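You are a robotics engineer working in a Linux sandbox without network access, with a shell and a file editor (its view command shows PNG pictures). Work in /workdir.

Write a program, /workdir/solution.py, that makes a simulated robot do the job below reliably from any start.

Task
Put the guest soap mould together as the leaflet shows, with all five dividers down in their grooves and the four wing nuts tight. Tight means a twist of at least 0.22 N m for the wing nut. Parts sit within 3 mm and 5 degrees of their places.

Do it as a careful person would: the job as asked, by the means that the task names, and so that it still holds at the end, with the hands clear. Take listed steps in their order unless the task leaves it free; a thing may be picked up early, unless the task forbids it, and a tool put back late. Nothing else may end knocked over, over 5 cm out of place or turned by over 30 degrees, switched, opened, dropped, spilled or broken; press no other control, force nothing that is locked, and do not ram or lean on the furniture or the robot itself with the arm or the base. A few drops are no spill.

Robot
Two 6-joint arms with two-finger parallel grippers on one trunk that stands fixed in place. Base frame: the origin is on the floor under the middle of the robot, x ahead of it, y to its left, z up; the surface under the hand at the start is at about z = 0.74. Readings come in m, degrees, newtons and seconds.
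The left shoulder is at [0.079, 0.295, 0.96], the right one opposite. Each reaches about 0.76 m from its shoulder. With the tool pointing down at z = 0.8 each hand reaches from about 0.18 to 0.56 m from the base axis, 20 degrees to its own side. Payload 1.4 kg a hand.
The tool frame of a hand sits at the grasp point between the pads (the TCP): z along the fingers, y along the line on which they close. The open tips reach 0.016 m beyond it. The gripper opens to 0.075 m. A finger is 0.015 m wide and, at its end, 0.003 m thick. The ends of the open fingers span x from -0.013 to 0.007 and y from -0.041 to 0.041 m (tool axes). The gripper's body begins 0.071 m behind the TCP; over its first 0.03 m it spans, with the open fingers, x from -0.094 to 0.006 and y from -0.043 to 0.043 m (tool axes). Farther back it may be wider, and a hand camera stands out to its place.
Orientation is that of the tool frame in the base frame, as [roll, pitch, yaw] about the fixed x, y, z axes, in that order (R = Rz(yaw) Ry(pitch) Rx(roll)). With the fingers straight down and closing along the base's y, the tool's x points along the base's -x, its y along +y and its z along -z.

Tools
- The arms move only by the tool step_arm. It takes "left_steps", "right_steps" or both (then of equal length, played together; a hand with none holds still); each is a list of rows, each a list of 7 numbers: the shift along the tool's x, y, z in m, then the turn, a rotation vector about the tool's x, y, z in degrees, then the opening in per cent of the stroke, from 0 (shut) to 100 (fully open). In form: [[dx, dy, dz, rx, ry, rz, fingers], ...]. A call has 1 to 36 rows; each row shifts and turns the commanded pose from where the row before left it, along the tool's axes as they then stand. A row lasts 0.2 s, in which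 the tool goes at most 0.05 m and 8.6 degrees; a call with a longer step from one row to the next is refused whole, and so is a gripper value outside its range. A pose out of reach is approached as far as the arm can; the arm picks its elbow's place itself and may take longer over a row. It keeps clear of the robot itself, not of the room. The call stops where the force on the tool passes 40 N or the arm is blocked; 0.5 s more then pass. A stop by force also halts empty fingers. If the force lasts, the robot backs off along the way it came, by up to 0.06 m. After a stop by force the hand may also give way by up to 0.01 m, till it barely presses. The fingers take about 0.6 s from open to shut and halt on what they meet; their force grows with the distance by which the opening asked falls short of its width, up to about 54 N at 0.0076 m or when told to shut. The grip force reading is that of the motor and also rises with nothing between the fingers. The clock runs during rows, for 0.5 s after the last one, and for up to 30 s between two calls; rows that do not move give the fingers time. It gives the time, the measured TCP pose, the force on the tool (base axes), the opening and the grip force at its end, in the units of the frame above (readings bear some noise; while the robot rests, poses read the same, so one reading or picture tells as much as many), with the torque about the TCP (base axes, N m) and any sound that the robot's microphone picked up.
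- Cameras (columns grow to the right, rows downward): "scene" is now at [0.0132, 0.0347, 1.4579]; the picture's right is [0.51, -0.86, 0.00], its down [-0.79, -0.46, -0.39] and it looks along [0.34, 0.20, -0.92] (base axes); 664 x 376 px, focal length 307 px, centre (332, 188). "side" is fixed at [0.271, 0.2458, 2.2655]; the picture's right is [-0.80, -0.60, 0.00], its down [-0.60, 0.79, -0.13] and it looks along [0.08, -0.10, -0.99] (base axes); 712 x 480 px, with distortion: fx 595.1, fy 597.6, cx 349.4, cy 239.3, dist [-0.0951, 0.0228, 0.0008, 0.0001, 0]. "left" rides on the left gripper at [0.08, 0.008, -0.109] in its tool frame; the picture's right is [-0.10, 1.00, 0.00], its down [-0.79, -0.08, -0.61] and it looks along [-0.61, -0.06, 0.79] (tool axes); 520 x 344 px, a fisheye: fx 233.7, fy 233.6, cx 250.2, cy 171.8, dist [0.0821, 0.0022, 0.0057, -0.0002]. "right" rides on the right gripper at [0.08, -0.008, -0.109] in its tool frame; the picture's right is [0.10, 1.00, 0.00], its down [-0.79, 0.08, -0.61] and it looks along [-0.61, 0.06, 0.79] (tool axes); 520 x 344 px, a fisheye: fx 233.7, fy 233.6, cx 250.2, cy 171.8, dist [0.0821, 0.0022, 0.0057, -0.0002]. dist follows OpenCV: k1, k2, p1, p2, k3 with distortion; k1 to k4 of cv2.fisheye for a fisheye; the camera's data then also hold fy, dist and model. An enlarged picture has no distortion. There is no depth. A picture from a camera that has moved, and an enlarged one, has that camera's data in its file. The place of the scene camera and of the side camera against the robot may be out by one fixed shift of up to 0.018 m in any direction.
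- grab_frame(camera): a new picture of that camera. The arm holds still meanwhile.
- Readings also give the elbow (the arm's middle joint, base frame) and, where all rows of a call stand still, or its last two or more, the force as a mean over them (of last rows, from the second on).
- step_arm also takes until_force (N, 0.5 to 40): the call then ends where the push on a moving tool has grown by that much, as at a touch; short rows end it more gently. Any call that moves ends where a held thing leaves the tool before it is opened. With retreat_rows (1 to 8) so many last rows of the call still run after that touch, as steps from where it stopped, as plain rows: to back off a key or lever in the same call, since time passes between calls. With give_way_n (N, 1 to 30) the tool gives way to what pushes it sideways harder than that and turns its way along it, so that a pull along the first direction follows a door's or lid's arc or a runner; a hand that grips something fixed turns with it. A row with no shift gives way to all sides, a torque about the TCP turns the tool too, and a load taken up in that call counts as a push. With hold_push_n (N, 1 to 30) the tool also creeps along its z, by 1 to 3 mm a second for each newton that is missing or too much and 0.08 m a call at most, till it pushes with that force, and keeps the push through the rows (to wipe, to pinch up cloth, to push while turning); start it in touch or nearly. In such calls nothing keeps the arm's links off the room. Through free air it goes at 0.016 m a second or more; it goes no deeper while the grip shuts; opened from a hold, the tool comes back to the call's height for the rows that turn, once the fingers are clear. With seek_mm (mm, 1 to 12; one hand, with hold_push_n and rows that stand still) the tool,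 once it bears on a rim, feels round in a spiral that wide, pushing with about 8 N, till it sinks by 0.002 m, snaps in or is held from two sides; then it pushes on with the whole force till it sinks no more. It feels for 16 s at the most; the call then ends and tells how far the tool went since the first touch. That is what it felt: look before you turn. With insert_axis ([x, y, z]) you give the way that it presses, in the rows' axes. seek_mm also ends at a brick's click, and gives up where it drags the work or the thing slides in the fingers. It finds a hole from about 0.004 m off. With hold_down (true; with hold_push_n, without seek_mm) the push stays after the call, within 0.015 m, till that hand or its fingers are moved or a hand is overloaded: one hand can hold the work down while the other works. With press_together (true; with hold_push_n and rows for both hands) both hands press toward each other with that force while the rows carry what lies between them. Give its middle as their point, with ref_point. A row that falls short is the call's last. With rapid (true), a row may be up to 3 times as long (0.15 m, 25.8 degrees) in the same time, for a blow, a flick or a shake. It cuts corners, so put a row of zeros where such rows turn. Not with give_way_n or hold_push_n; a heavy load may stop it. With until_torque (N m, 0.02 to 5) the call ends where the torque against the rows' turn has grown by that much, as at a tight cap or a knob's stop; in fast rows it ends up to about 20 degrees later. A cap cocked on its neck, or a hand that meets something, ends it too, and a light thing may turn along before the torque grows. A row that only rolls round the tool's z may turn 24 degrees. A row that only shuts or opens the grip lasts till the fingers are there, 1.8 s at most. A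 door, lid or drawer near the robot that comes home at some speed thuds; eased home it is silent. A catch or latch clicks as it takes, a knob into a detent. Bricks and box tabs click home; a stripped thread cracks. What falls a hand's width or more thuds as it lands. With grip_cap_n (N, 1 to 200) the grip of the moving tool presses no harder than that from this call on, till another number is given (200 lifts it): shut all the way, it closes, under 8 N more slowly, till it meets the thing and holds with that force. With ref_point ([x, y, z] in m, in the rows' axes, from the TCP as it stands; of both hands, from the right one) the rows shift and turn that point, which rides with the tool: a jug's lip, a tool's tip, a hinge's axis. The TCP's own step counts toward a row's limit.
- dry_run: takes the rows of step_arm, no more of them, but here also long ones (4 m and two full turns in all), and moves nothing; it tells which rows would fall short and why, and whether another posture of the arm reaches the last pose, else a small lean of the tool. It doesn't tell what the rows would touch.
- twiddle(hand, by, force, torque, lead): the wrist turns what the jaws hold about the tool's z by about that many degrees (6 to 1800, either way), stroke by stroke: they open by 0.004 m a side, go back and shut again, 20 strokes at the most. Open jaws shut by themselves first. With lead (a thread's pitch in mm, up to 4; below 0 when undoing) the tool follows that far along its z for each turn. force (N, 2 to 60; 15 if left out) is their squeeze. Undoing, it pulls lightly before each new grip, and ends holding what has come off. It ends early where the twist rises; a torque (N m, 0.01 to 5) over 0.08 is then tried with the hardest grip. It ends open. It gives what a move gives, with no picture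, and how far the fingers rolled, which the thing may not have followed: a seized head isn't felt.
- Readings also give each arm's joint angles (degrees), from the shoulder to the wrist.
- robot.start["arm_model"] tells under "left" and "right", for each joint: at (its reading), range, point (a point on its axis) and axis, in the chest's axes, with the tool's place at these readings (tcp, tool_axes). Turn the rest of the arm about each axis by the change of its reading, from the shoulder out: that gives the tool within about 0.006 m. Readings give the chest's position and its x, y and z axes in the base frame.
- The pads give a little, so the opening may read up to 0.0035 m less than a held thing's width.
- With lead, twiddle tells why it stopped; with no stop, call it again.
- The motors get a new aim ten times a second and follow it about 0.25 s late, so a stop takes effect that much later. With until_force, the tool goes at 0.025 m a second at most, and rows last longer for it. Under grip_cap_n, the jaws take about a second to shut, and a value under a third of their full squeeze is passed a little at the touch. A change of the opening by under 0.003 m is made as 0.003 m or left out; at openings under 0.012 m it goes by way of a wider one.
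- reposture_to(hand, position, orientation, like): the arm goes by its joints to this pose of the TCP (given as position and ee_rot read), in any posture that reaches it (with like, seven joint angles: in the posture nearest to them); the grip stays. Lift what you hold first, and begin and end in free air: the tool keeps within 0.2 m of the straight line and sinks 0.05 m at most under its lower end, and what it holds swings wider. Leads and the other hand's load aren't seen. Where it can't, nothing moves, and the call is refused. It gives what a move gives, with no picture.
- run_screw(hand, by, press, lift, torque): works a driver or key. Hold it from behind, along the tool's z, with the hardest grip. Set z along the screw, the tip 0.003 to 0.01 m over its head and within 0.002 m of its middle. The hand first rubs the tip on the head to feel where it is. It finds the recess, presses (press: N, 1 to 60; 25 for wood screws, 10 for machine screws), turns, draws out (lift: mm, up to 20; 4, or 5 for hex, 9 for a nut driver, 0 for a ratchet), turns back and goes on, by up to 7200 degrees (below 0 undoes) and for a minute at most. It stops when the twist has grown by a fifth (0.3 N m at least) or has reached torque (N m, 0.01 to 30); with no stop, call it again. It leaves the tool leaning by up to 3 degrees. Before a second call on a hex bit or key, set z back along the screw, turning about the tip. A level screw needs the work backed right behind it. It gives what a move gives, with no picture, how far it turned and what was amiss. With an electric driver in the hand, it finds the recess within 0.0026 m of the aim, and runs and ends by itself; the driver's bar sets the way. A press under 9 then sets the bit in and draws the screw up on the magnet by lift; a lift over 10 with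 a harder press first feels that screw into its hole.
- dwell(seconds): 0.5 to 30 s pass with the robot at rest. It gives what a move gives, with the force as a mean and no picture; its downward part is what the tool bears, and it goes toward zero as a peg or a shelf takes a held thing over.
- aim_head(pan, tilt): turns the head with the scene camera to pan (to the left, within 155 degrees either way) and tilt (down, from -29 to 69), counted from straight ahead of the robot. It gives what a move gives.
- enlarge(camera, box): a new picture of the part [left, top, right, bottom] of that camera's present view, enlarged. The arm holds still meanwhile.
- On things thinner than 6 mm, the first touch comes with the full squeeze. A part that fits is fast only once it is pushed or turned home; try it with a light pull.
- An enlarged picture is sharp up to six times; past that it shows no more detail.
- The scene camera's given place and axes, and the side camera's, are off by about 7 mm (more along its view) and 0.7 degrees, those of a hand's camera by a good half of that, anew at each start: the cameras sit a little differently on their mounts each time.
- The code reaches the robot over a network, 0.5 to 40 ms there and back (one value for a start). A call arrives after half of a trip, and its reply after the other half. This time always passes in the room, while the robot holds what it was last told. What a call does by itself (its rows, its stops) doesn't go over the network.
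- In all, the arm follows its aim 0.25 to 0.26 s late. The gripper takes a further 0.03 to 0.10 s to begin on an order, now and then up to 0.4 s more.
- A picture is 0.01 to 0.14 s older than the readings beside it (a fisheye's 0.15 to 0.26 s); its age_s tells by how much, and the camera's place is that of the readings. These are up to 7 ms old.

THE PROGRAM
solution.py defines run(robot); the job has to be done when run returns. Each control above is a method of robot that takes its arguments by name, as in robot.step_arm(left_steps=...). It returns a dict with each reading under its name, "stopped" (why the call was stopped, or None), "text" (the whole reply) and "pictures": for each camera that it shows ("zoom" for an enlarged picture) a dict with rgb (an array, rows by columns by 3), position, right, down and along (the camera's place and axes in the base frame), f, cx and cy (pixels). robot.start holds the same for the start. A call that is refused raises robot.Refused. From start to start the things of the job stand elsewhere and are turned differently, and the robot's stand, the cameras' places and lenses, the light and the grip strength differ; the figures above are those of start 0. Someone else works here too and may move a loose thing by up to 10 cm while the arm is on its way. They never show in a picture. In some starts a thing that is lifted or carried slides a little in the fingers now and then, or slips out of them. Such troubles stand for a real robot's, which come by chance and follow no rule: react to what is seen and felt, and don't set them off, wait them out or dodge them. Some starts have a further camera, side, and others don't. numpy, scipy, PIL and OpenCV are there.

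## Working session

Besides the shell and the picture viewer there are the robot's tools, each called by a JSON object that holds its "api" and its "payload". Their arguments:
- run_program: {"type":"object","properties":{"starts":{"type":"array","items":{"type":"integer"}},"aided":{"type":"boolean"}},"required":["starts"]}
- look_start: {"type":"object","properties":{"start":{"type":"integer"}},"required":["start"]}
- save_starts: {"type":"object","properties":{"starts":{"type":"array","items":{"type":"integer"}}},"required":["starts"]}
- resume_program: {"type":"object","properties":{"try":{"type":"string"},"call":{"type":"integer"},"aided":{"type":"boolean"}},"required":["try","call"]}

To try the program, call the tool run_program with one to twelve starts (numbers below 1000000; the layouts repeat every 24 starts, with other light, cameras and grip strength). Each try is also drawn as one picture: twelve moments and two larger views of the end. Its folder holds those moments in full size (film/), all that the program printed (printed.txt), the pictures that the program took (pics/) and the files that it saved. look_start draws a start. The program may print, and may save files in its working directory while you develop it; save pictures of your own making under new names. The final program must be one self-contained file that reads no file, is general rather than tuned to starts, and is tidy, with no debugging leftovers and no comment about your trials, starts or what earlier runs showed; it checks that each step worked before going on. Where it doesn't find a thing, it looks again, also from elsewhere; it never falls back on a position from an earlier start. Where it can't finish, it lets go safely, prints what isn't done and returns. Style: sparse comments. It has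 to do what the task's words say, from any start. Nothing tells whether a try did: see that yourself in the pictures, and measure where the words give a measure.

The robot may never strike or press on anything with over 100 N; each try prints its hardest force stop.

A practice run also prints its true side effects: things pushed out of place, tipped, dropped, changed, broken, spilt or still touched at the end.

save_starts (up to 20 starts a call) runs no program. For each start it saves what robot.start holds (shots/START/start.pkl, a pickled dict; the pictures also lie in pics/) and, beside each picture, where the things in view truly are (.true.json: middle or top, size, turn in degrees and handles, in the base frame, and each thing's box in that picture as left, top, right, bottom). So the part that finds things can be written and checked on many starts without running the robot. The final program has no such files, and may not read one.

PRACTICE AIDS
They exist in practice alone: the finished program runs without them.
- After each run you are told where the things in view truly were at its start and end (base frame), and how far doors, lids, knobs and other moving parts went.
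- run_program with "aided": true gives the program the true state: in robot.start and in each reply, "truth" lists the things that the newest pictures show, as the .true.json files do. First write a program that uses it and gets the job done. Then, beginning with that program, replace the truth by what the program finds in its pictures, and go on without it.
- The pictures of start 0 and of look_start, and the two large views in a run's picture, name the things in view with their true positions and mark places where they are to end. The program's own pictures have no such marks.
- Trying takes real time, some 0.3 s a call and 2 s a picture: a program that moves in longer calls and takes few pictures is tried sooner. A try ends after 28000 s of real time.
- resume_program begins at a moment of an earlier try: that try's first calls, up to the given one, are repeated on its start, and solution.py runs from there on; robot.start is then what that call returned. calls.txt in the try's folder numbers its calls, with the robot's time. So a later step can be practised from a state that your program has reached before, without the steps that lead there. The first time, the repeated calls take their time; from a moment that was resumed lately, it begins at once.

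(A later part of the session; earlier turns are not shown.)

View /workdir/pics/m.jpg

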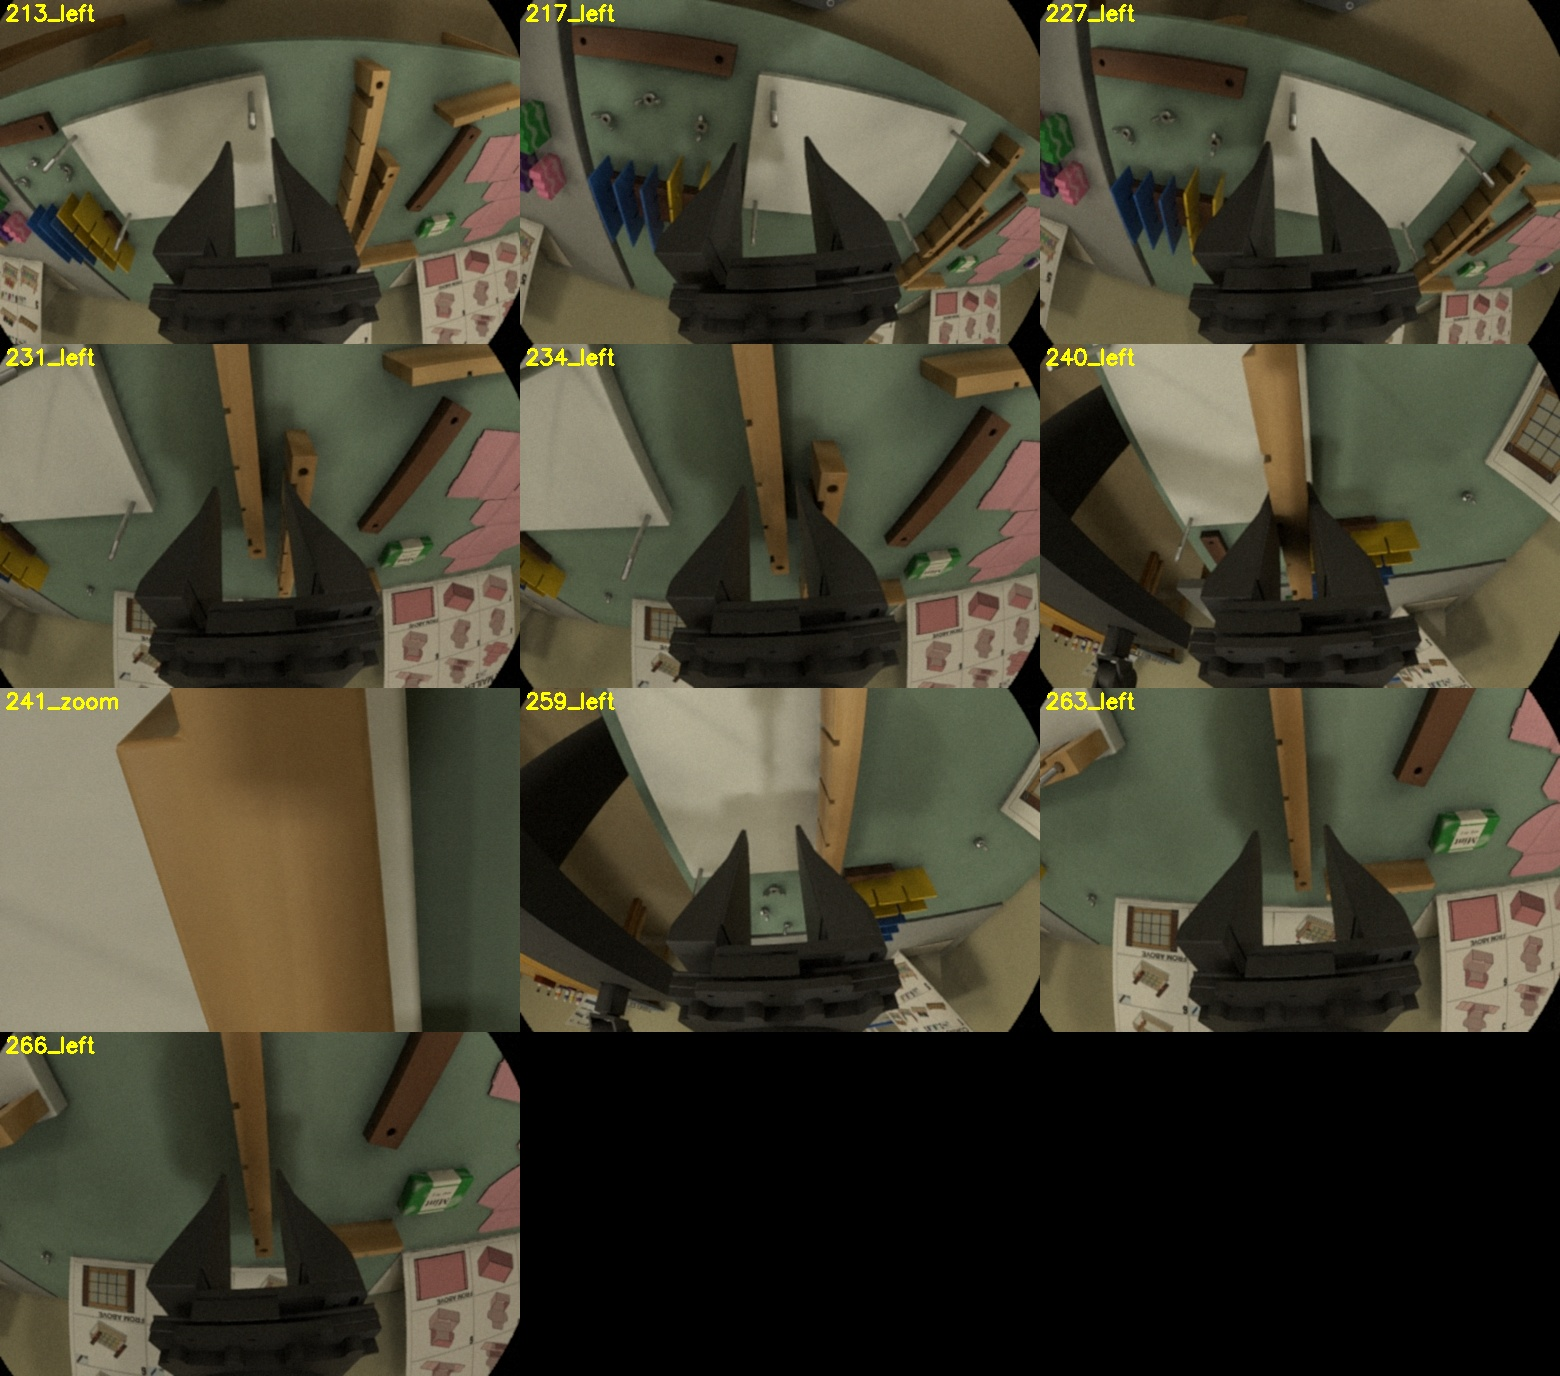

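```bash
cd /workdir && grep -h "TROUBLE" runs/0[23]*_start*/log.txt runs/04*_start*/log.txt 2>/dev/null | sed 's/^[ 0-9.]*//' | cut -c1-110 | sed 's/[0-9.]\+/N/g' | sort | uniq -c | sort -rn | head -40; cat src/a_base.py src/b_shapes.py
```

```text
     14 TROUBLE dropped on purpose
     13 TROUBLE a wing nut is not to be had
     10 TROUBLE the wing nut is not where it was
      8 TROUBLE no way to bring a wing nut to its place
      7 TROUBLE no way to bring a clamp bar to its place
      6 TROUBLE the way is blocked
      6 TROUBLE the short wall is not where it was
      6 TROUBLE the fingers do not get round the wing nut
      6 TROUBLE no way to bring a long wall to its place
      6 TROUBLE a long divider is not to be had
      5 TROUBLE the mould is not where it was
      5 TROUBLE the clamp bar slipped out
      5 TROUBLE the clamp bar is not where it was
      4 TROUBLE the wing nut slipped out
      4 TROUBLE the short divider does not go in
      4 TROUBLE the base is not where it was
      3 TROUBLE the fingers missed the stud
      2 TROUBLE the left arm does not follow
      2 TROUBLE the base did not follow
      1 TROUBLE the short wall does not go in
      1 TROUBLE the right arm does not follow
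      1 TROUBLE the long divider slipped out
      1 TROUBLE stopped in row N (right hand): the arm was blocked (arm near the robot's body); the commanded pose is 
      1 TROUBLE stopped in row N (left hand): the force on the tool passed its limit at N N (the readings are from af
      1 TROUBLE stopped in row N (left hand): the arm was blocked (arm near the robot's body); the commanded pose is n
      1 TROUBLE a long wall is missing
"""Assembles the guest soap mould with both arms, guided by model fits to the camera pictures."""
from contextlib import suppress
from functools import cached_property, lru_cache
from itertools import product

import cv2
import numpy as np
from scipy.ndimage import label
from scipy.optimize import linear_sum_assignment
from scipy.spatial import ConvexHull
from scipy.spatial.transform import Rotation

MM = 0.001
DEG = np.pi / 180
TABLE = 0.74
HANDS = ("left", "right")
UP = np.array([0.0, 0.0, 1.0])


class Trouble(Exception):
    pass


class Lost(Trouble):
    """A part is not where it was believed to be."""


class Stuck(Trouble):
    """No move is known that would bring the job further."""


# ---------------------------------------------------------------- geometry

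def rot(v):
    return cv2.Rodrigues(np.asarray(v, float))[0]


def rotvec(R):
    return Rotation.from_matrix(R).as_rotvec()


def pose(R=None, p=None):
    T = np.eye(4)
    if R is not None:
        T[:3, :3] = R
    if p is not None:
        T[:3, 3] = p
    return T


def shift(x=0.0, y=0.0, z=0.0):
    return pose(p=(x, y, z))


def turn(x=0.0, y=0.0, z=0.0):
    return pose(rot((x, y, z)))


def flat(x, y, yaw, z=TABLE):
    return pose(rot((0, 0, yaw)), (x, y, z))


def inv(T):
    return pose(T[:3, :3].T, -T[:3, :3].T @ T[:3, 3])


def apply(T, X):
    return np.asarray(X, float) @ T[:3, :3].T + T[:3, 3]


def twist(v):
    return pose(rot(v[3:]), v[:3])


def untwist(T):
    return np.r_[T[:3, 3], rotvec(T[:3, :3])]


def yaw_of(T):
    return np.arctan2(T[1, 0], T[0, 0])


def wrap(a, period=2 * np.pi):
    return (a + period / 2) % period - period / 2


def unit(v):
    return v / np.maximum(np.linalg.norm(v, axis=-1, keepdims=True), 1e-12)


def nearest_rotation(M):
    u, _, v = np.linalg.svd(M)
    return u @ v


def blend(A, B, t):
    return A @ twist(t * untwist(inv(A) @ B))


def sigmas(*v):
    """Three lengths in mm and three angles in degrees."""
    return np.array(v, float) * ([MM] * 3 + [DEG] * 3)



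# ---------------------------------------------------------------- shapes

GREEN, GREY, WOOD, BROWN, YELLOW, BLUE, OTHER, WHITE, BLACK, STEEL = range(10)
PLAIN, HOLE, ROD, RING = range(4)

PLATE = 19 * MM
WALL_H = 42 * MM
BAR_H = 15 * MM
HUB_H = 8.8 * MM
STUD_X, STUD_Y, STUD_TOP = 108.3 * MM, 72.2 * MM, 87 * MM
CELL_X, CELL_Y, END_X = 43.3 * MM, 21.65 * MM, 91.1 * MM
SLOT, WIDE_SLOT = (4.3 * MM, 3.85 * MM), (13.1 * MM, 4.9 * MM)
RACK_PITCH, RACK_FLOOR = 35 * MM, 6 * MM
STROKE = 75 * MM
TIP = 16 * MM


class Solid:
    """A convex body."""

    def __init__(self, corners):
        self.corners = np.array(corners, float)
        self.planes = np.unique(ConvexHull(self.corners).equations.round(7), axis=0)

    def blocks(self, eye, X, inset):
        start = self.planes[:, :3] @ eye + self.planes[:, 3] + inset
        rate = (X - eye) @ self.planes[:, :3].T
        with np.errstate(divide="ignore", invalid="ignore"):
            t = -start / rate
        enter = np.where(rate < 0, t, 0.0).max(1)
        leave = np.where(rate >= 0, t, 1.0).min(1)
        return np.maximum(enter, 0) < np.minimum(leave, 1)

    def distance(self, X):
        return (X @ self.planes[:, :3].T + self.planes[:, 3]).max(-1)


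def box(x0, x1, y0, y1, z0, z1):
    return Solid([(x, y, z) for x in (x0, x1) for y in (y0, y1) for z in (z0, z1)])


def post(x, y, z0, z1, radius):
    return Solid([(x + radius * np.cos(t), y + radius * np.sin(t), z) for t in np.arange(10) * np.pi / 5 for z in (z0, z1)])


class Shape:
    """Points along a part's edges, each with its direction and the normals of the two faces that meet there."""

    def __init__(self, name, colour, size, spacing=3.1 * MM):
        self.name, self.colour, self.size, self.spacing = name, colour, np.array(size) * MM, spacing
        self.rows = np.zeros((0, 15))
        self.solids, self.rounding = [], 0.0

    def add(self, P, along, a, b, radius, kind=PLAIN, colour=None):
        n = len(P)
        tail = [radius, kind, self.colour if colour is None else colour]
        self.rows = np.vstack([self.rows, np.hstack([P] + [np.broadcast_to(v, (n, 3)) for v in (along, a, b, tail)])])

    def edge(self, p, q, a, b, radius, kind=PLAIN, colour=None):
        p, q = np.array(p, float), np.array(q, float)
        length = np.linalg.norm(q - p)
        trim = min(0.25 * length, 0.4 * self.spacing)
        s = np.linspace(trim, length - trim, max(int(length / self.spacing) + 2, 4 if length > 3 * MM else 1)) / length
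        self.add(p + s[:, None] * (q - p), (q - p) / length, a, b, radius, kind, colour)

    def prism(self, outline, lo, hi, radius, frame=np.eye(3)):
        """An anticlockwise outline, drawn out along the third of the frame's axes."""
        pts = np.array(outline, float) @ frame[:2]
        w, self.rounding = frame[2], radius
        steps = unit(np.roll(pts, -1, 0) - pts)
        normals = np.cross(steps, np.cross(frame[0], frame[1]))
        for i, p in enumerate(pts):
            q = pts[(i + 1) % len(pts)]
            self.edge(p + lo * w, q + lo * w, -w, normals[i], radius)
            if hi is not None:
                self.edge(p + hi * w, q + hi * w, w, normals[i], radius)
                if normals[i - 1] @ steps[i] < -0.5:
                    self.edge(p + lo * w, p + hi * w, normals[i - 1], normals[i], radius)

    def ring(self, x, y, z, radius, kind=HOLE, colour=None, n=20):
        t = np.arange(n) * 2 * np.pi / n
        out = np.c_[np.cos(t), np.sin(t), np.zeros(n)]
        self.add(radius * out + (x, y, z), np.cross(UP, out), UP, -out if kind == HOLE else out, 0.0, kind, colour)

    def rod(self, x, y, z0, z1, radius):
        for side in (1, -1):
            self.edge((x, y, z0), (x, y, z1), (side, 0, 0), (0, 0, 0), radius, ROD, STEEL)

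    @cached_property
    def hull(self):
        return Solid(np.vstack([solid.corners for solid in self.solids]))

    def block(self):
        (l, w, h) = self.size
        return box(-l / 2, l / 2, -w / 2, w / 2, 0, h)


UPRIGHT = np.array([(1.0, 0, 0), (0, 0, 1), (0, 1, 0)])


def rectangle(l, w):
    return [(-l / 2, -w / 2), (l / 2, -w / 2), (l / 2, w / 2), (-l / 2, w / 2)]


def wall(name, size, grooves):
    """The grooves (middle, width, depth) are on the +y side."""
    s = Shape(name, WOOD, size)
    s.grooves = np.array(grooves)
    right, y = s.size[:2] / 2
    left = -right
    outline = rectangle(*s.size[:2])[:3]
    s.solids.append(box(left, right, -y, y - max(g[2] for g in grooves), 0, WALL_H))
    for x, w, d in sorted(grooves, reverse=True):
        outline += [(x + w / 2, y), (x + w / 2, y - d), (x - w / 2, y - d), (x - w / 2, y)]
        s.solids.append(box(x + w / 2, right, -y, y, 0, WALL_H))
        right = x - w / 2
    s.solids.append(box(left, right, -y, y, 0, WALL_H))
    s.prism(outline + [(left, y)], 0, WALL_H, 0.5 * MM)
    return s


def long_wall():
    s = wall("long wall", (244, 18, 42), [(k * CELL_X, *SLOT) for k in (-1, 0, 1)] + [(k * END_X, *WIDE_SLOT) for k in (-1, 1)])
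    for k in (-1, 1):
        s.ring(k * STUD_X, 0, WALL_H - 0.8 * MM, 3.7 * MM)
    return s


def divider(name, colour, length, cuts, from_top):
    s = Shape(name, colour, (length, 3.2, 50.4))
    (l, t, _), h = s.size / 2, s.size[2]
    w, c, z = 2.2 * MM, 1.8 * MM, 24.5 * MM
    outline = [(-l, 0), (l, 0), (l, h)]
    for x in sorted(cuts, reverse=True):
        outline += [(x + w + c, h), (x + w, h - c), (x + w, z), (x - w, z), (x - w, h - c), (x - w - c, h)]
    outline.append((-l, h))
    if not from_top:
        outline = [(x, h - z) for x, z in outline[::-1]]
    s.prism(outline, -t, t, 0.3 * MM, UPRIGHT)
    s.solids.append(s.block())
    return s


def plank(name, size):
    s = Shape(name, BROWN, size)
    s.prism(rectangle(*s.size[:2]), 0, s.size[2], 0.7 * MM)
    s.solids.append(s.block())
    return s


def clamp_bar():
    s = plank("clamp bar", (172.2, 30, 15))
    for k in (-1, 1):
        s.ring(k * STUD_Y, 0, BAR_H - 0.8 * MM, 3.85 * MM)
    return s


def mould_base():
    s = Shape("base", GREY, (248, 176, 19))
    s.prism(rectangle(*s.size[:2]), 3 * MM, PLATE, 2 * MM)
    s.solids.append(s.block())
    for x in (-STUD_X, STUD_X):
        for y in (-STUD_Y, STUD_Y):
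            s.rod(x, y, PLATE + 2 * MM, STUD_TOP - 2 * MM, 3 * MM)
            s.ring(x, y, STUD_TOP, 2 * MM, RING, STEEL, 12)
            s.solids.append(post(x, y, PLATE, STUD_TOP, 3 * MM))
    return s


def wing_nut():
    s = Shape("wing nut", STEEL, (34, 15, 18), 1.3 * MM)
    s.ring(0, 0, HUB_H - 0.3 * MM, 7.0 * MM, RING, n=36)
    s.ring(0, 0, HUB_H - 0.4 * MM, 3.3 * MM, n=24)
    s.prism([(7.4 * MM * np.cos(t), 7.4 * MM * np.sin(t)) for t in np.arange(30) * np.pi / 15], 0, None, 0.3 * MM)
    s.rod(0, 0, 0.5 * MM, HUB_H - 0.5 * MM, 7.2 * MM)
    s.solids.append(post(0, 0, 0, HUB_H - 0.4 * MM, 7.3 * MM))
    wing = np.array([(6.5, 2.6), (10.9, 3.2), (16.7, 9.2), (17, 15), (13.6, 18), (9.3, 17.1), (5.8, 8.4)]) * MM
    for outline in (wing, wing[::-1] * (-1, 1)):
        s.prism(outline, -1.7 * MM, 1.7 * MM, 0.4 * MM, UPRIGHT)
        s.solids.append(Solid([(x, y, z) for x, z in outline for y in (-1.7 * MM, 1.7 * MM)]))
    return s


def finger(side):
    """In the tool's frame with the jaws shut; sections are (z, x from, x to, thickness)."""
    s = Shape("finger", BLACK, (0, 0, 0), 1.0 * MM)
    sections = np.array(FINGER) * MM
    rings = [[(x, side * y, z) for x in (x0, x1) for y in (0, t)] for z, x0, x1, t in sections]
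    s.solids = [Solid(a + b) for a, b in zip(rings, rings[1:])]
    (slant, _, inner, outer), (slant2, _, _, outer2) = rings[:2]
    X, Y = np.array([1.0, 0, 0]), np.array([0.0, side, 0])
    s.edge(outer, outer2, X, Y, 0.3 * MM)
    s.edge(inner, outer, X, UP, 0.3 * MM)
    s.edge(inner, slant, -Y, UP, 0.3 * MM)
    s.edge(slant, slant2, -Y, unit(UP - X), 0.3 * MM)
    return s


FINGER = [(16, -3, 5, 3), (-4, -23, 6, 6.5), (-26, -46, 6.5, 15), (-52, -75, 7, 24), (-75, -90, 7, 24)]
SHAPES = dict(base=mould_base(), long=long_wall(), bar=clamp_bar(), nut=wing_nut(), rack=plank("rack", (70, 168.5, 19)),
              on_edge=plank("clamp bar", (172.2, 15, 30)),
              short=wall("short wall", (135, 12, 42), [(k * CELL_Y, *SLOT) for k in (-1, 1)]),
              yellow=divider("long divider", YELLOW, 177, (-CELL_X, 0, CELL_X), True),
              blue=divider("short divider", BLUE, 132.9, (-CELL_Y, CELL_Y), False))
FINGERS = {side: finger(side) for side in (-1, 1)}
PALM = Shape("palm", BLACK, (0, 0, 0))
PALM.solids.append(box(-0.094, 0.006, -0.045, 0.045, -0.2, -0.064))
MOULD = Shape("mould", WOOD, (248, 176, 72))
MOULD.solids += [MOULD.block()] + [box(k * 0.093, k * 0.124, -0.088, 0.088, 0, 0.088) for k in (-1, 1)]
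```

```bash
cd /workdir && cat src/h_plan.py
```

```text
# ---------------------------------------------------------------- planning

def lattice(solid, spacing=9 * MM):
    """Points on the faces of a solid with eight corners."""
    X = solid.corners.reshape(2, 2, 2, 3)
    for _ in range(3):
        X = np.moveaxis(np.linspace(X[0], X[1], 2 + int(np.linalg.norm(X[1] - X[0], axis=-1).max() / spacing)), 0, 2)
    X[1:-1, 1:-1, 1:-1] = np.nan
    return X[np.isfinite(X[..., 0])]


@lru_cache(None)
def hand_skin(opening):
    lens = unit(lattice(box(-1, 1, -1, 1, -1, 1), 0.45)) * 0.022 + (0.08, 0, -0.109)
    points = [lens + (0, y, 0) for y in (-0.008, 0.008)] + [lattice(box(-0.094, 0.006, -0.045, 0.045, -0.069, -0.068))]
    points += [lattice(box(-0.09, 0.03, -0.045, 0.045, -0.2, -0.11), 0.03)]
    points += [lattice(solid) + (0, side * opening / 2, 0) for side in (-1, 1) for solid in FINGERS[side].solids[:3]]
    points = np.vstack(points)
    return points[np.unique((points / 0.005).round(), axis=0, return_index=True)[1]]


def spread(T, points):
    return points @ T[..., :3, :3].swapaxes(-1, -2) + T[..., None, :3, 3]


class Ground:
    """The height of everything that the hand must keep clear of."""

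    def __init__(self, clutter, parts):
        height = np.full(clutter.shape, TABLE, np.float32)
        for X in sorted((apply(p.world, s.corners) for p in parts for s in p.shape.solids), key=lambda X: X[:, 2].max()):
            paint(height, X, X[:, 2].max())
        self.heights = {0: np.maximum(height, clutter)}

    def gap(self, T, points, margin):
        if margin not in self.heights:
            self.heights[margin] = cv2.dilate(self.heights[0], disc(margin))
        X = spread(T, points)
        return (X[..., 2] - lookup(self.heights[margin], X)).min(-1)

    def crowding(self, T, points):
        return np.where(self.gap(T, points, 2 * MM) < 0, np.inf, sum(0.6 * (self.gap(T, points, m * MM) < 0) for m in (6, 12)))


def grips(thickness, opening, alongs, heights, leans, yaws=(0, 180)):
    return [(thickness, opening, along, max(height, 1.6 + 5 * abs(np.sin(lean * DEG))), lean, yaw)
            for along, height, lean, yaw in product(alongs, heights, leans, yaws) if height == max(heights) or -30 < lean < 10]


def both_ways(*offsets):
    return sorted({k * x for x in offsets for k in (1, -1)})


def tipped(tip):
    return turn(z=tip[2]) @ turn(x=tip[0])


class Grasps:
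    """Tool poses in a part's frame: the fingertips at `along` toward the camera's side and at `height`, leaning by `lean`.

    Where the hand cannot be set square, the closing jaws tip or swivel the part by one of `tips`.
    """

    def __init__(self, rows, tips=(), swivels=(), tall=0, fussy=1.0):
        self.poses = np.array([turn(z=yaw * DEG) @ shift(-along * MM, 0, height * MM) @ DOWN @ turn(y=lean * DEG) @ shift(z=-TIP)
                               for _, _, along, height, lean, yaw in rows])
        thickness, opening, self.along, height, self.lean, _ = np.array(rows).T
        self.thickness, self.openings, self.tall = thickness * MM, opening * MM, tall * MM
        self.tips = np.array([(a, 0, b) for a in both_ways(0, *tips) for b in both_ways(0, *swivels)]) * DEG
        self.costs = fussy * (((self.along - 8) / 45) ** 2 + ((self.lean + 8) / 25) ** 2 + (height - height.min()) / 18)

    def opening(self, which, tip=(0, 0, 0)):
        return np.round(self.openings[which] + 1.8 * self.tall * np.sin(abs(tip[0])), 3)


LEANS = (15, 0, -10, -18, -26, -34, -42)
STEEP = (0, -12, -20, -28, -36, -42, -48)
GRASPS = dict(long=Grasps(grips(18, 30, both_ways(0, 18, 35, 55, 72), (12, 20), LEANS), (10, 20), tall=42),
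              short=Grasps(grips(12, 24, both_ways(0, 12, 32, 46), (13, 22), LEANS), (10, 20, 28, 34), tall=42),
              yellow=Grasps(grips(3.2, 15, both_ways(14, 26, 58, 70), (24, 33), LEANS)),
              blue=Grasps(grips(3.2, 15, both_ways(0, 7, 36, 44, 52), (28, 34), LEANS)),
              bar=Grasps(grips(30, 42, both_ways(0, 10, 38, 52, 70), [2], LEANS), (10, 20), tall=15),
              on_edge=Grasps(grips(15, 27, both_ways(0, 20, 45, 65), (14, 20), LEANS), (10, 20), tall=30),
              nut=Grasps(grips(14.6, 33, [0], [0], STEEP) + grips(3.4, 22, [12.5], [9], STEEP) + grips(34, 48, [-1], [6], (0, -15), (90, 270))
                         + grips(34, 48, [-5], [6], (-28, -38, -46), (90, 270)), (10, 20), (18, 34), 18),
              stud=Grasps(grips(6, 24, [0], [0], (0, -15, -28, -38), range(0, 360, 20)), fussy=0.3))

STUDS = [np.array([x, y, STUD_TOP]) for x in (-STUD_X, STUD_X) for y in (-STUD_Y, STUD_Y)]
SLOTS = dict(long=[flat(0, -STUD_Y, 0, PLATE), flat(0, STUD_Y, np.pi, PLATE)],
             short=[flat(k * END_X, 0, k * np.pi / 2, PLATE) for k in (-1, 1)],
             yellow=[flat(0, k * CELL_Y, 0, PLATE) for k in (-1, 1)],
             blue=[flat(k * CELL_X, 0, np.pi / 2, PLATE) for k in (0, -1, 1)],
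             bar=[flat(k * STUD_X, 0, np.pi / 2, PLATE + WALL_H) for k in (-1, 1)],
             nut=[flat(x, y, 0, PLATE + WALL_H + BAR_H) for x, y, _ in STUDS])
ENTRY = dict(long=STUD_TOP - PLATE, short=WALL_H, yellow=WALL_H, blue=SHAPES["yellow"].size[2],
             bar=STUD_TOP - PLATE - WALL_H, nut=STUD_TOP - PLATE - WALL_H - BAR_H)
TOPPLE = dict(on_edge=shift(y=-0.018) @ turn(x=-38 * DEG) @ shift(y=-BAR_H / 2))
SIGHT = np.linspace((0.012, 0, -0.01), (0.08, 0, -0.125), 20)
RELAY = 3.0


def approaches(kind):
    """For each way round that a part may sit in its slot, the poses that the arm must manage with it."""
    above = shift(z=ENTRY[kind] + 0.012)
    if kind == "nut":
        return np.array([[above @ turn(z=a * DEG)] + [turn(z=(a - b) * DEG) for b in range(0, 181, 45)] for a in range(0, 180, 12)])
    return np.array([[turn(z=a), above @ turn(z=a)] for a in ((0,) if kind in WALLS else (0, np.pi))])


def flats(x, y, yaw):
    T = np.tile(np.eye(4), np.shape(x) + (1, 1))
    T[..., 0, 0] = T[..., 1, 1] = np.cos(yaw)
    T[..., 1, 0], T[..., 0, 1] = np.sin(yaw), -np.sin(yaw)
    T[..., 0, 3], T[..., 1, 3], T[..., 2, 3] = x, y, TABLE
    return T


def outline(kind):
    corners = np.c_[rectangle(*SHAPES[kind].size[:2]), [0.001] * 4]
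    return np.vstack([np.linspace(p, q, 1 + int(np.linalg.norm(q - p) / 0.012), False) for p, q in zip(corners, np.roll(corners, -1, 0))])


class Move:
    """One arm takes a part with a grasp, tipped if need be, and sets it down at a pose."""

    def __init__(self, cost, part, arm, grasp, tip, goal, slot=None):
        self.cost, self.part, self.arm, self.grasp, self.tip, self.goal, self.slot = cost, part, arm, grasp, tip, goal, slot
        self.origin, self.tries = part.world, 0


class Planner:
    def __init__(self, arms, survey):
        self.arms, self.survey, self.parts = arms, survey, survey.parts
        self.failures = {kind: np.zeros((2, len(grasps.costs))) for kind, grasps in GRASPS.items()}
        self.hemmed_in = set()

    def ground(self, *without, also=()):
        return Ground(self.survey.clutter, [p for p in self.parts if p not in without] + list(also))

    def discourage(self, move):
        """Makes grasps like that of a move that failed a little dearer."""
        grasps = GRASPS[move.part.kind]
        alike = (grasps.along == grasps.along[move.grasp]) * 0.3 + (grasps.lean == grasps.lean[move.grasp]) * 0.3
        self.failures[move.part.kind][self.arms.index(move.arm)] += 0.2 + alike

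    def stances(self, kind, poses, ground=None, tip=(0, 0, 0), which=slice(None), dip=0.0):
        """Costs by arm, case and grasp of holding a part at all the poses of a case."""
        T = poses[..., None, :, :, :] @ GRASPS[kind].poses[which, None]
        costs = np.array([arm.effort(T).max(-1) for arm in self.arms])
        if dip:
            costs = np.maximum(costs, [arm.effort(T[..., -1, :, :] @ shift(z=0.02) @ turn(y=dip)) for arm in self.arms])
        if ground:
            openings = GRASPS[kind].opening(which, tip)
            for opening in set(openings):
                ok = np.isfinite(costs).any(0) & (openings == opening)
                costs[:, ok] += ground.crowding(T[ok][:, slice(None) if kind == "nut" else slice(1)], hand_skin(opening)).max(-1)
                if kind == "nut":
                    costs[:, ok] += 1.5 * (ground.gap(T[ok][:, 0], SIGHT, 2 * MM) < 0)
        return costs

    def descents(self, part, ground, tip, which=slice(None)):
        T = part.world @ tipped(tip)
        return self.stances(part.kind, np.array([T, shift(z=0.025) @ T]), ground, tip, which)

    def pick_cost(self, move):
        return self.descents(move.part, self.ground(move.part), move.tip, [move.grasp])[self.arms.index(move.arm), 0]

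    def picks(self, part, ground):
        """Costs by arm and grasp of taking the part from where it is, and by how much it must be tipped."""
        grasps, costs = GRASPS[part.kind], []
        for tip in grasps.tips:
            extra = abs(tip[0]) / (8 * DEG) + tip.any() + np.where(grasps.thickness < 5 * MM, abs(tip[2]) / (30 * DEG), np.inf if tip[2] else 0)
            costs.append(self.descents(part, ground, tip) + extra)
        return np.min(costs, 0) + 0.3 * grasps.costs + self.failures[part.kind], grasps.tips[np.argmin(costs, 0)]

    def fittings(self, kind, slots, ground=None):
        """Costs by arm, slot, way round and grasp of putting a part into slots."""
        grasps = GRASPS[kind]
        which = np.flatnonzero((grasps.lean > -35) & ((grasps.along == 0) | (kind != "nut")))
        poses = slots[..., None, None, :, :] @ approaches(kind)
        costs = np.full((2,) + poses.shape[:-3] + grasps.costs.shape, np.inf)
        costs[..., which] = self.stances(kind, poses, ground, which=which, dip=7 * DEG * (kind in IN_GROOVES)) + grasps.costs[which]
        return costs

    def options(self, kind, picks, fittings):
        """The cost of each slot for a part, directly or by way of the table."""
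        direct = (picks.reshape((2,) + (1,) * (fittings.ndim - 2) + (-1,)) + fittings).min((0, -1, -2))
        return direct if kind in DIVIDERS else np.minimum(direct, picks.min() + fittings.min((0, -1, -2)) + RELAY)

    def next_move(self, parts, slots):
        """Shares the slots (a dict of poses) out among the parts, and plans the move that comes first."""
        kind, names = parts[0].kind, list(slots)
        picks = [self.picks(part, self.ground(part)) for part in parts]
        fittings = self.fittings(kind, np.array([slots[name] for name in names]), self.ground(*[p for p in parts if p.propped]))
        table = np.minimum([self.options(kind, costs, fittings) for costs, _ in picks], 99)
        for i, j in sorted(zip(*linear_sum_assignment(table)), key=lambda pair: table[pair]):
            total = picks[i][0][:, None] + fittings[:, j]
            a, way, g = np.unravel_index(total.argmin(), total.shape)
            direct = Move(total.min(), parts[i], self.arms[a], g, picks[i][1][a, g], slots[names[j]] @ approaches(kind)[way, int(kind == "nut")], names[j])
            moves = [direct] if direct.cost <= table[i, j] + 1e-6 or kind in DIVIDERS else [direct, self.relay(parts[i], fittings[:, j].min(1))]
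            best = min(moves, key=lambda move: move.cost)
            if not np.isfinite(best.cost) and kind not in DIVIDERS and np.isfinite(fittings[:, j].min()) and picks[i][0].min() > 1.5:
                best = self.relay(parts[i])
            if np.isfinite(best.cost):
                return best
        raise Stuck(f"no way to bring a {parts[0].shape.name} to its place")

    def retightening(self, nut):
        fittings = self.fittings("nut", nut.parent.world @ SLOTS["nut"][nut.slot], self.ground(nut))
        a, way, g = np.unravel_index(fittings.argmin(), fittings.shape)
        if not np.isfinite(fittings.min()):
            raise Stuck("a wing nut on its stud is out of reach")
        return Move(fittings.min(), nut, self.arms[a], g, None, nut.parent.world @ SLOTS["nut"][nut.slot] @ approaches("nut")[way, 1], nut.slot)

    def spots(self, kind, ground, corridor, margin):
        """The free places on the table, and a cost for being near its edge or near other things."""
        inland, rim, step = depth_inside(self.survey.table), outline(kind), margin + MM
        x, y, yaw = np.meshgrid(np.arange(0.2, 0.62, step), np.arange(-0.55, 0.7, step), np.arange(0, 360, 15 + 15 * (kind == "nut")) * DEG)
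        spots = flats(*(v[lookup(inland, np.stack([x, y], -1)) > 0.016 + margin] for v in (x, y, yaw)))
        spots = spots[ground.gap(spots, rim[::5], margin) > 0]
        spots = spots[(ground.gap(spots, rim, margin) > 0) & (lookup(inland, spread(spots, rim)).min(-1) > margin - CELL)]
        if corridor is not None:
            spots = spots[~lookup(cv2.dilate(corridor, disc(margin)), spread(spots, rim)).any(-1)]
        return spots, 0.7 * (ground.gap(spots, rim, 0.028) < 0) + 20 * np.maximum(0.06 - lookup(inland, spots[:, :3, 3]), 0)

    def relay(self, part, onward=None, corridor=None, coming=(), begun=None, margin=0.014):
        """Plans a move to a free spot from which the part can be taken with a grasp that is cheap in `onward`."""
        kind, ground = part.kind, self.ground(part, also=coming)
        picks, tips = self.picks(part, self.ground(part))
        if begun:
            picks = np.full_like(picks, np.inf)
            picks[self.arms.index(begun.arm), begun.grasp] = 0
        if onward is None:
            onward = np.tile(2 * GRASPS[kind].costs, (2, 1))
        spots, extra = self.spots("bar" if kind in TOPPLE else kind, ground, corridor, margin)
        extra += 2 * np.linalg.norm(spots[:, :2, 3] - part.middle[:2], axis=1) + RELAY + 0.5 * part.relays
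        if kind not in WALLS:
            frail = np.zeros_like(self.survey.table)
            for wall in [p for p in self.parts if p.kind in (*WALLS, *DIVIDERS) and p.slot is None]:
                paint(frail, apply(wall.world, wall.shape.hull.corners), 1)
            frail = cv2.dilate(frail, disc(0.3 * part.shape.size[0]))
            extra += 8 * part.shape.size[0] / 0.172 * lookup(frail, np.linspace(part.middle, spots[:, :3, 3], 12)).mean(0)
        spots = spots @ TOPPLE.get(kind, np.eye(4))
        legs = [(costs, np.unique(np.argsort(costs, 1)[:, :14])) for costs in (picks, onward + 0.3 * GRASPS[kind].costs + self.failures[kind])]

        def judge(spots, ground):
            cases = np.stack([spots, shift(z=0.03) @ spots], 1) if ground else spots[:, None]
            return [self.stances(kind, cases, ground, which=which) + costs[:, None, which] for costs, which in legs]

        order = np.argsort(extra)
        order = np.r_[order[:3000], order[3000::1 + len(order) // 3000]]
        batches = np.array_split(order, 1 + len(order) // 1000)
        bound = extra[order] + np.concatenate([sum(leg.min((0, 2)) for leg in judge(spots[batch], None)) for batch in batches])
        order, bound = order[np.argsort(bound)], np.sort(bound)
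        best = Move(np.inf, part, None, 0, None, None)
        for i in range(0, min(len(order), 1500), 60):
            if not bound[i] < best.cost - 1:
                break
            batch = order[i:i + 60]
            there, back = judge(spots[batch], ground)
            total = extra[batch] + there.min((0, 2)) + back.min((0, 2))
            k = total.argmin()
            a, g = np.unravel_index(there[:, k].argmin(), there[:, k].shape)
            if total[k] < best.cost:
                best = Move(total[k], part, self.arms[a], legs[0][1][g], tips[a, legs[0][1][g]], spots[batch[k]])
        if best.arm is None and margin > 0.008 and np.isfinite(picks.min()):
            return self.relay(part, onward, corridor, coming, begun, 0.008)
        return best

    def vantages(self, spot):
        """Three poses of one hand, well above everything, from which it sees a spot from other sides than the head."""
        ground, options = self.ground(), {arm: [] for arm in self.arms}
        for arm, yaw, lean in product(self.arms, range(0, 360, 12), (36, 24, 12, 0, -12)):
            T = turn(z=yaw * DEG) @ DOWN @ turn(y=lean * DEG)
            camera = T @ arm.camera.T
            sight = camera[:3, :3] @ unit(np.array([0, -0.12, 1]))
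            distance = (spot[2] - TABLE - 0.16 - camera[2, 3]) / sight[2]
            T[:3, 3] = spot - distance * sight - camera[:3, 3]
            if distance < 0.42 and arm.effort(T) < 1.2 and ground.gap(T, hand_skin(STROKE), 0.014) > 0.02:
                options[arm].append((sight, T))
        arm = max(self.arms, key=lambda arm: len(options[arm]))
        chosen = [(unit(spot - self.survey.camera.T[:3, 3]), None)]
        for _ in range(min(3, len(options[arm]))):
            chosen.append(min(options[arm], key=lambda option: max(option[0] @ sight for sight, _ in chosen) + 0.3 * option[0][2]))
        return [(arm, T) for _, T in sorted(chosen[1:], key=lambda option: arm.chain.angles(option[1])[5])]

    def convenience(self, places, todo, ground=None):
        """What the rest of the job would cost with the base at each of these places."""
        if len(places) > 60:
            return np.concatenate([self.convenience(places[i:i + 60], todo, ground) for i in range(0, len(places), 60)])
        total = np.zeros(len(places))
        for kind, (picks, slots) in sorted(todo.items(), key=lambda item: item[0] != "nut"):
            ok = np.isfinite(total)
            fittings = self.fittings(kind, places[ok, None] @ np.array([SLOTS[kind][i] for i in slots]), ground)
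            if kind in ("nut", "bar") or not picks:
                total[ok] += fittings.min((0, -1, -2)).sum(-1)
            else:
                table = np.array([self.options(kind, costs, fittings) for costs in picks])
                total[ok] += (table.min(0).sum(-1) + table.min(-1).sum(0)) / 2 * (1.5 if kind in DIVIDERS else 1)
        return total

    def corridor(self, base, place):
        mask = np.zeros(self.survey.table.shape, np.uint8)
        paint(mask, np.vstack([apply(T, base.shape.solids[0].corners) for T in (base.world, place)]), 1)
        return cv2.dilate(mask, disc(0.016 if np.any(place != base.world) else CELL))

    def in_the_way(self, corridor, parts):
        return [p for p in parts if lookup(corridor, apply(p.world, p.shape.rows[::3, :3])).any()]

    def choose_place(self, base, loose, slots):
        """The best place for the base, which may be where it stands."""
        todo = {kind: ([c for c in (self.picks(p, self.ground(*loose))[0] for p in loose if p.kind == kind) if np.isfinite(c.min())], free)
                for kind, free in slots.items() if free}
        mobile = [p for p in self.parts if p is base or p.parent is base or (p in loose and p.parent is None)]
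        fixed = self.ground(*mobile)
        inland, rim = depth_inside(self.survey.table), outline("base")
        (x, y), yaw = base.world[:2, 3], yaw_of(base.world)
        steps = np.meshgrid(np.arange(-0.3, 0.065, 0.01), np.arange(-0.16, 0.17, 0.02), np.arange(-20, 21, 10) * DEG)
        dx, dy, dyaw = (v.ravel() for v in steps)
        places = flats(x + dx, y + dy, yaw + dyaw)
        ok = lookup(inland, spread(places, rim)).min(-1) > 0.012
        for t in (0.35, 0.7, 1):
            ok &= fixed.gap(flats(x + t * dx, y + t * dy, yaw + t * dyaw), rim, 0.02 if t == 1 else 0.01) > 0
        places, moving = places[ok], (2 + 8 * np.hypot(dx, 2 * dy) + np.abs(dyaw) / (15 * DEG))[ok]
        nuts = {"nut": ([], slots["nut"] or [0])}
        costs = moving + self.convenience(places, nuts)
        order = np.argsort(costs)[:500]
        for error in (shift(0.012, 0.008), shift(0.012, -0.008)):
            risk = 2 * np.isinf(self.convenience(error @ places[order], nuts))
            moving[order] += risk
            costs[order] += risk
        order = np.argsort(costs)[:300]
        order = order[np.argsort(moving[order] + self.convenience(places[order], todo))[:100]]
        for i in order:
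            blocking = self.in_the_way(self.corridor(base, places[i]), loose)
            moving[i] += sum(5 if p in self.hemmed_in else 1.5 if p.kind in WALLS else 0.8 for p in blocking)
        boxed_in = [p for p in loose if p.parent is None and not p.propped and not np.isfinite(self.picks(p, self.ground(p))[0].min())]
        best = (np.inf, base.world)
        for cost, place in [(0, base.world)] + [(moving[i], places[i]) for i in order]:
            if cost + self.convenience(place[None], todo)[0] < best[0] - 0.3:
                later = dict(todo)
                for kind in set(DIVIDERS) & set(todo):
                    later[kind] = [self.picks(p, self.ground(*mobile, *loose, also=[Node(place, MOULD)]))[0] for p in loose if p.kind == kind], slots[kind]
                cost += sum(min(self.picks(p, self.ground(*mobile, also=[Node(place, MOULD)]))[0].min(), 25) for p in boxed_in)
                best = min(best, (cost + self.convenience(place[None], later, fixed)[0], place), key=lambda b: b[0])
        return best[1]

    def clearing(self, base, place, loose):
        """A move that clears the base's way, or fetches a part that the mould would box in."""
        corridor = self.corridor(base, place)
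        for part in loose:
            mould = [Node(place, base.shape if part.kind == "long" else MOULD)]
            if part.parent is None:
                now, later = (self.picks(part, ground)[0].min() for ground in (self.ground(part), self.ground(part, base, also=mould)))
                if later > now + RELAY or self.in_the_way(corridor, [part]):
                    move = self.relay(part, self.fittings(part.kind, place @ np.array(SLOTS[part.kind])).min((1, 2)), corridor, mould)
                    if np.isfinite(move.cost):
                        return move
                    self.hemmed_in.add(part)
        return None

    def next_drag(self, base, place, slack):
        """A few pulls at studs are thought through, with the base pivoting like a trailer; the first is returned."""
        ground, blocked = self.ground(base), self.ground(base, *[p for p in self.parts if p.parent is base])
        inland, rim = depth_inside(self.survey.table), outline("base")
        studs = np.array(STUDS)
        around = lookup(ground.heights[0], apply(base.world, studs)) - TABLE
        studs[:, 2] = np.maximum(STUD_TOP - 0.018, around + 0.003)
        bare = studs[around < STUD_TOP - 0.008]
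        margin = 0.006 if blocked.gap(base.world, rim, 0.008) > 0 else 0.0

        def remaining(T):
            return np.linalg.norm(apply(T, studs) - apply(place, studs), axis=1).mean()

        beam, best = [(0.0, base.world, None)], (remaining(base.world) - slack, None)
        for _ in range(4):
            grown = []
            for spent, T, first in beam:
                for stud in bare:
                    start, way = apply(T, stud), apply(place, stud) - apply(T, stud)
                    for angle, length in product((0, 0.45, -0.45), {min(v, 1.1 * np.linalg.norm(way)) for v in (0.025, 0.05, 0.09)}):
                        pull = rot(angle * UP) @ unit(way) * length
                        if length < 0.007 or unit(pull) @ unit((start - T[:3, 3]) * (1, 1, 0)) < -0.1:
                            continue
                        path = dragged(T, stud, pull)
                        if blocked.gap(path, rim, margin).min() < 0 or lookup(inland, spread(path, rim)).min() < 0.004:
                            continue
                        ends = np.array([pose(p=start), pose(p=start + pull), pose(p=start + 0.03 * UP)])
                        costs = self.stances("stud", ends, None if first else ground) + GRASPS["stud"].costs
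                        a, g = np.unravel_index(costs.argmin(), costs.shape)
                        if np.isfinite(costs.min()):
                            grown.append((spent + 0.005 + 0.002 * costs.min(), path[-1], first or (self.arms[a], stud, g, pull)))
            beam = sorted(grown, key=lambda b: b[0] + remaining(b[1]))[:10]
            if beam and beam[0][0] + remaining(beam[0][1]) < best[0]:
                best = beam[0][0] + remaining(beam[0][1]), beam[0][2]
        return best[1]


def dragged(T, stud, pull, gyration=0.14, steps=5):
    """The poses of the base while a stud is pulled along a straight line."""
    centre, yaw, path = T[:2, 3].copy(), yaw_of(T), []
    for _ in range(steps):
        lever = np.cross(UP, rot(yaw * UP) @ stud)[:2]
        force = np.linalg.solve(np.eye(2) + np.outer(lever, lever) / gyration ** 2, pull[:2] / steps)
        centre, yaw = centre + force, yaw + lever @ force / gyration ** 2
        path.append((*centre, yaw))
    return flats(*np.transpose(path))
```

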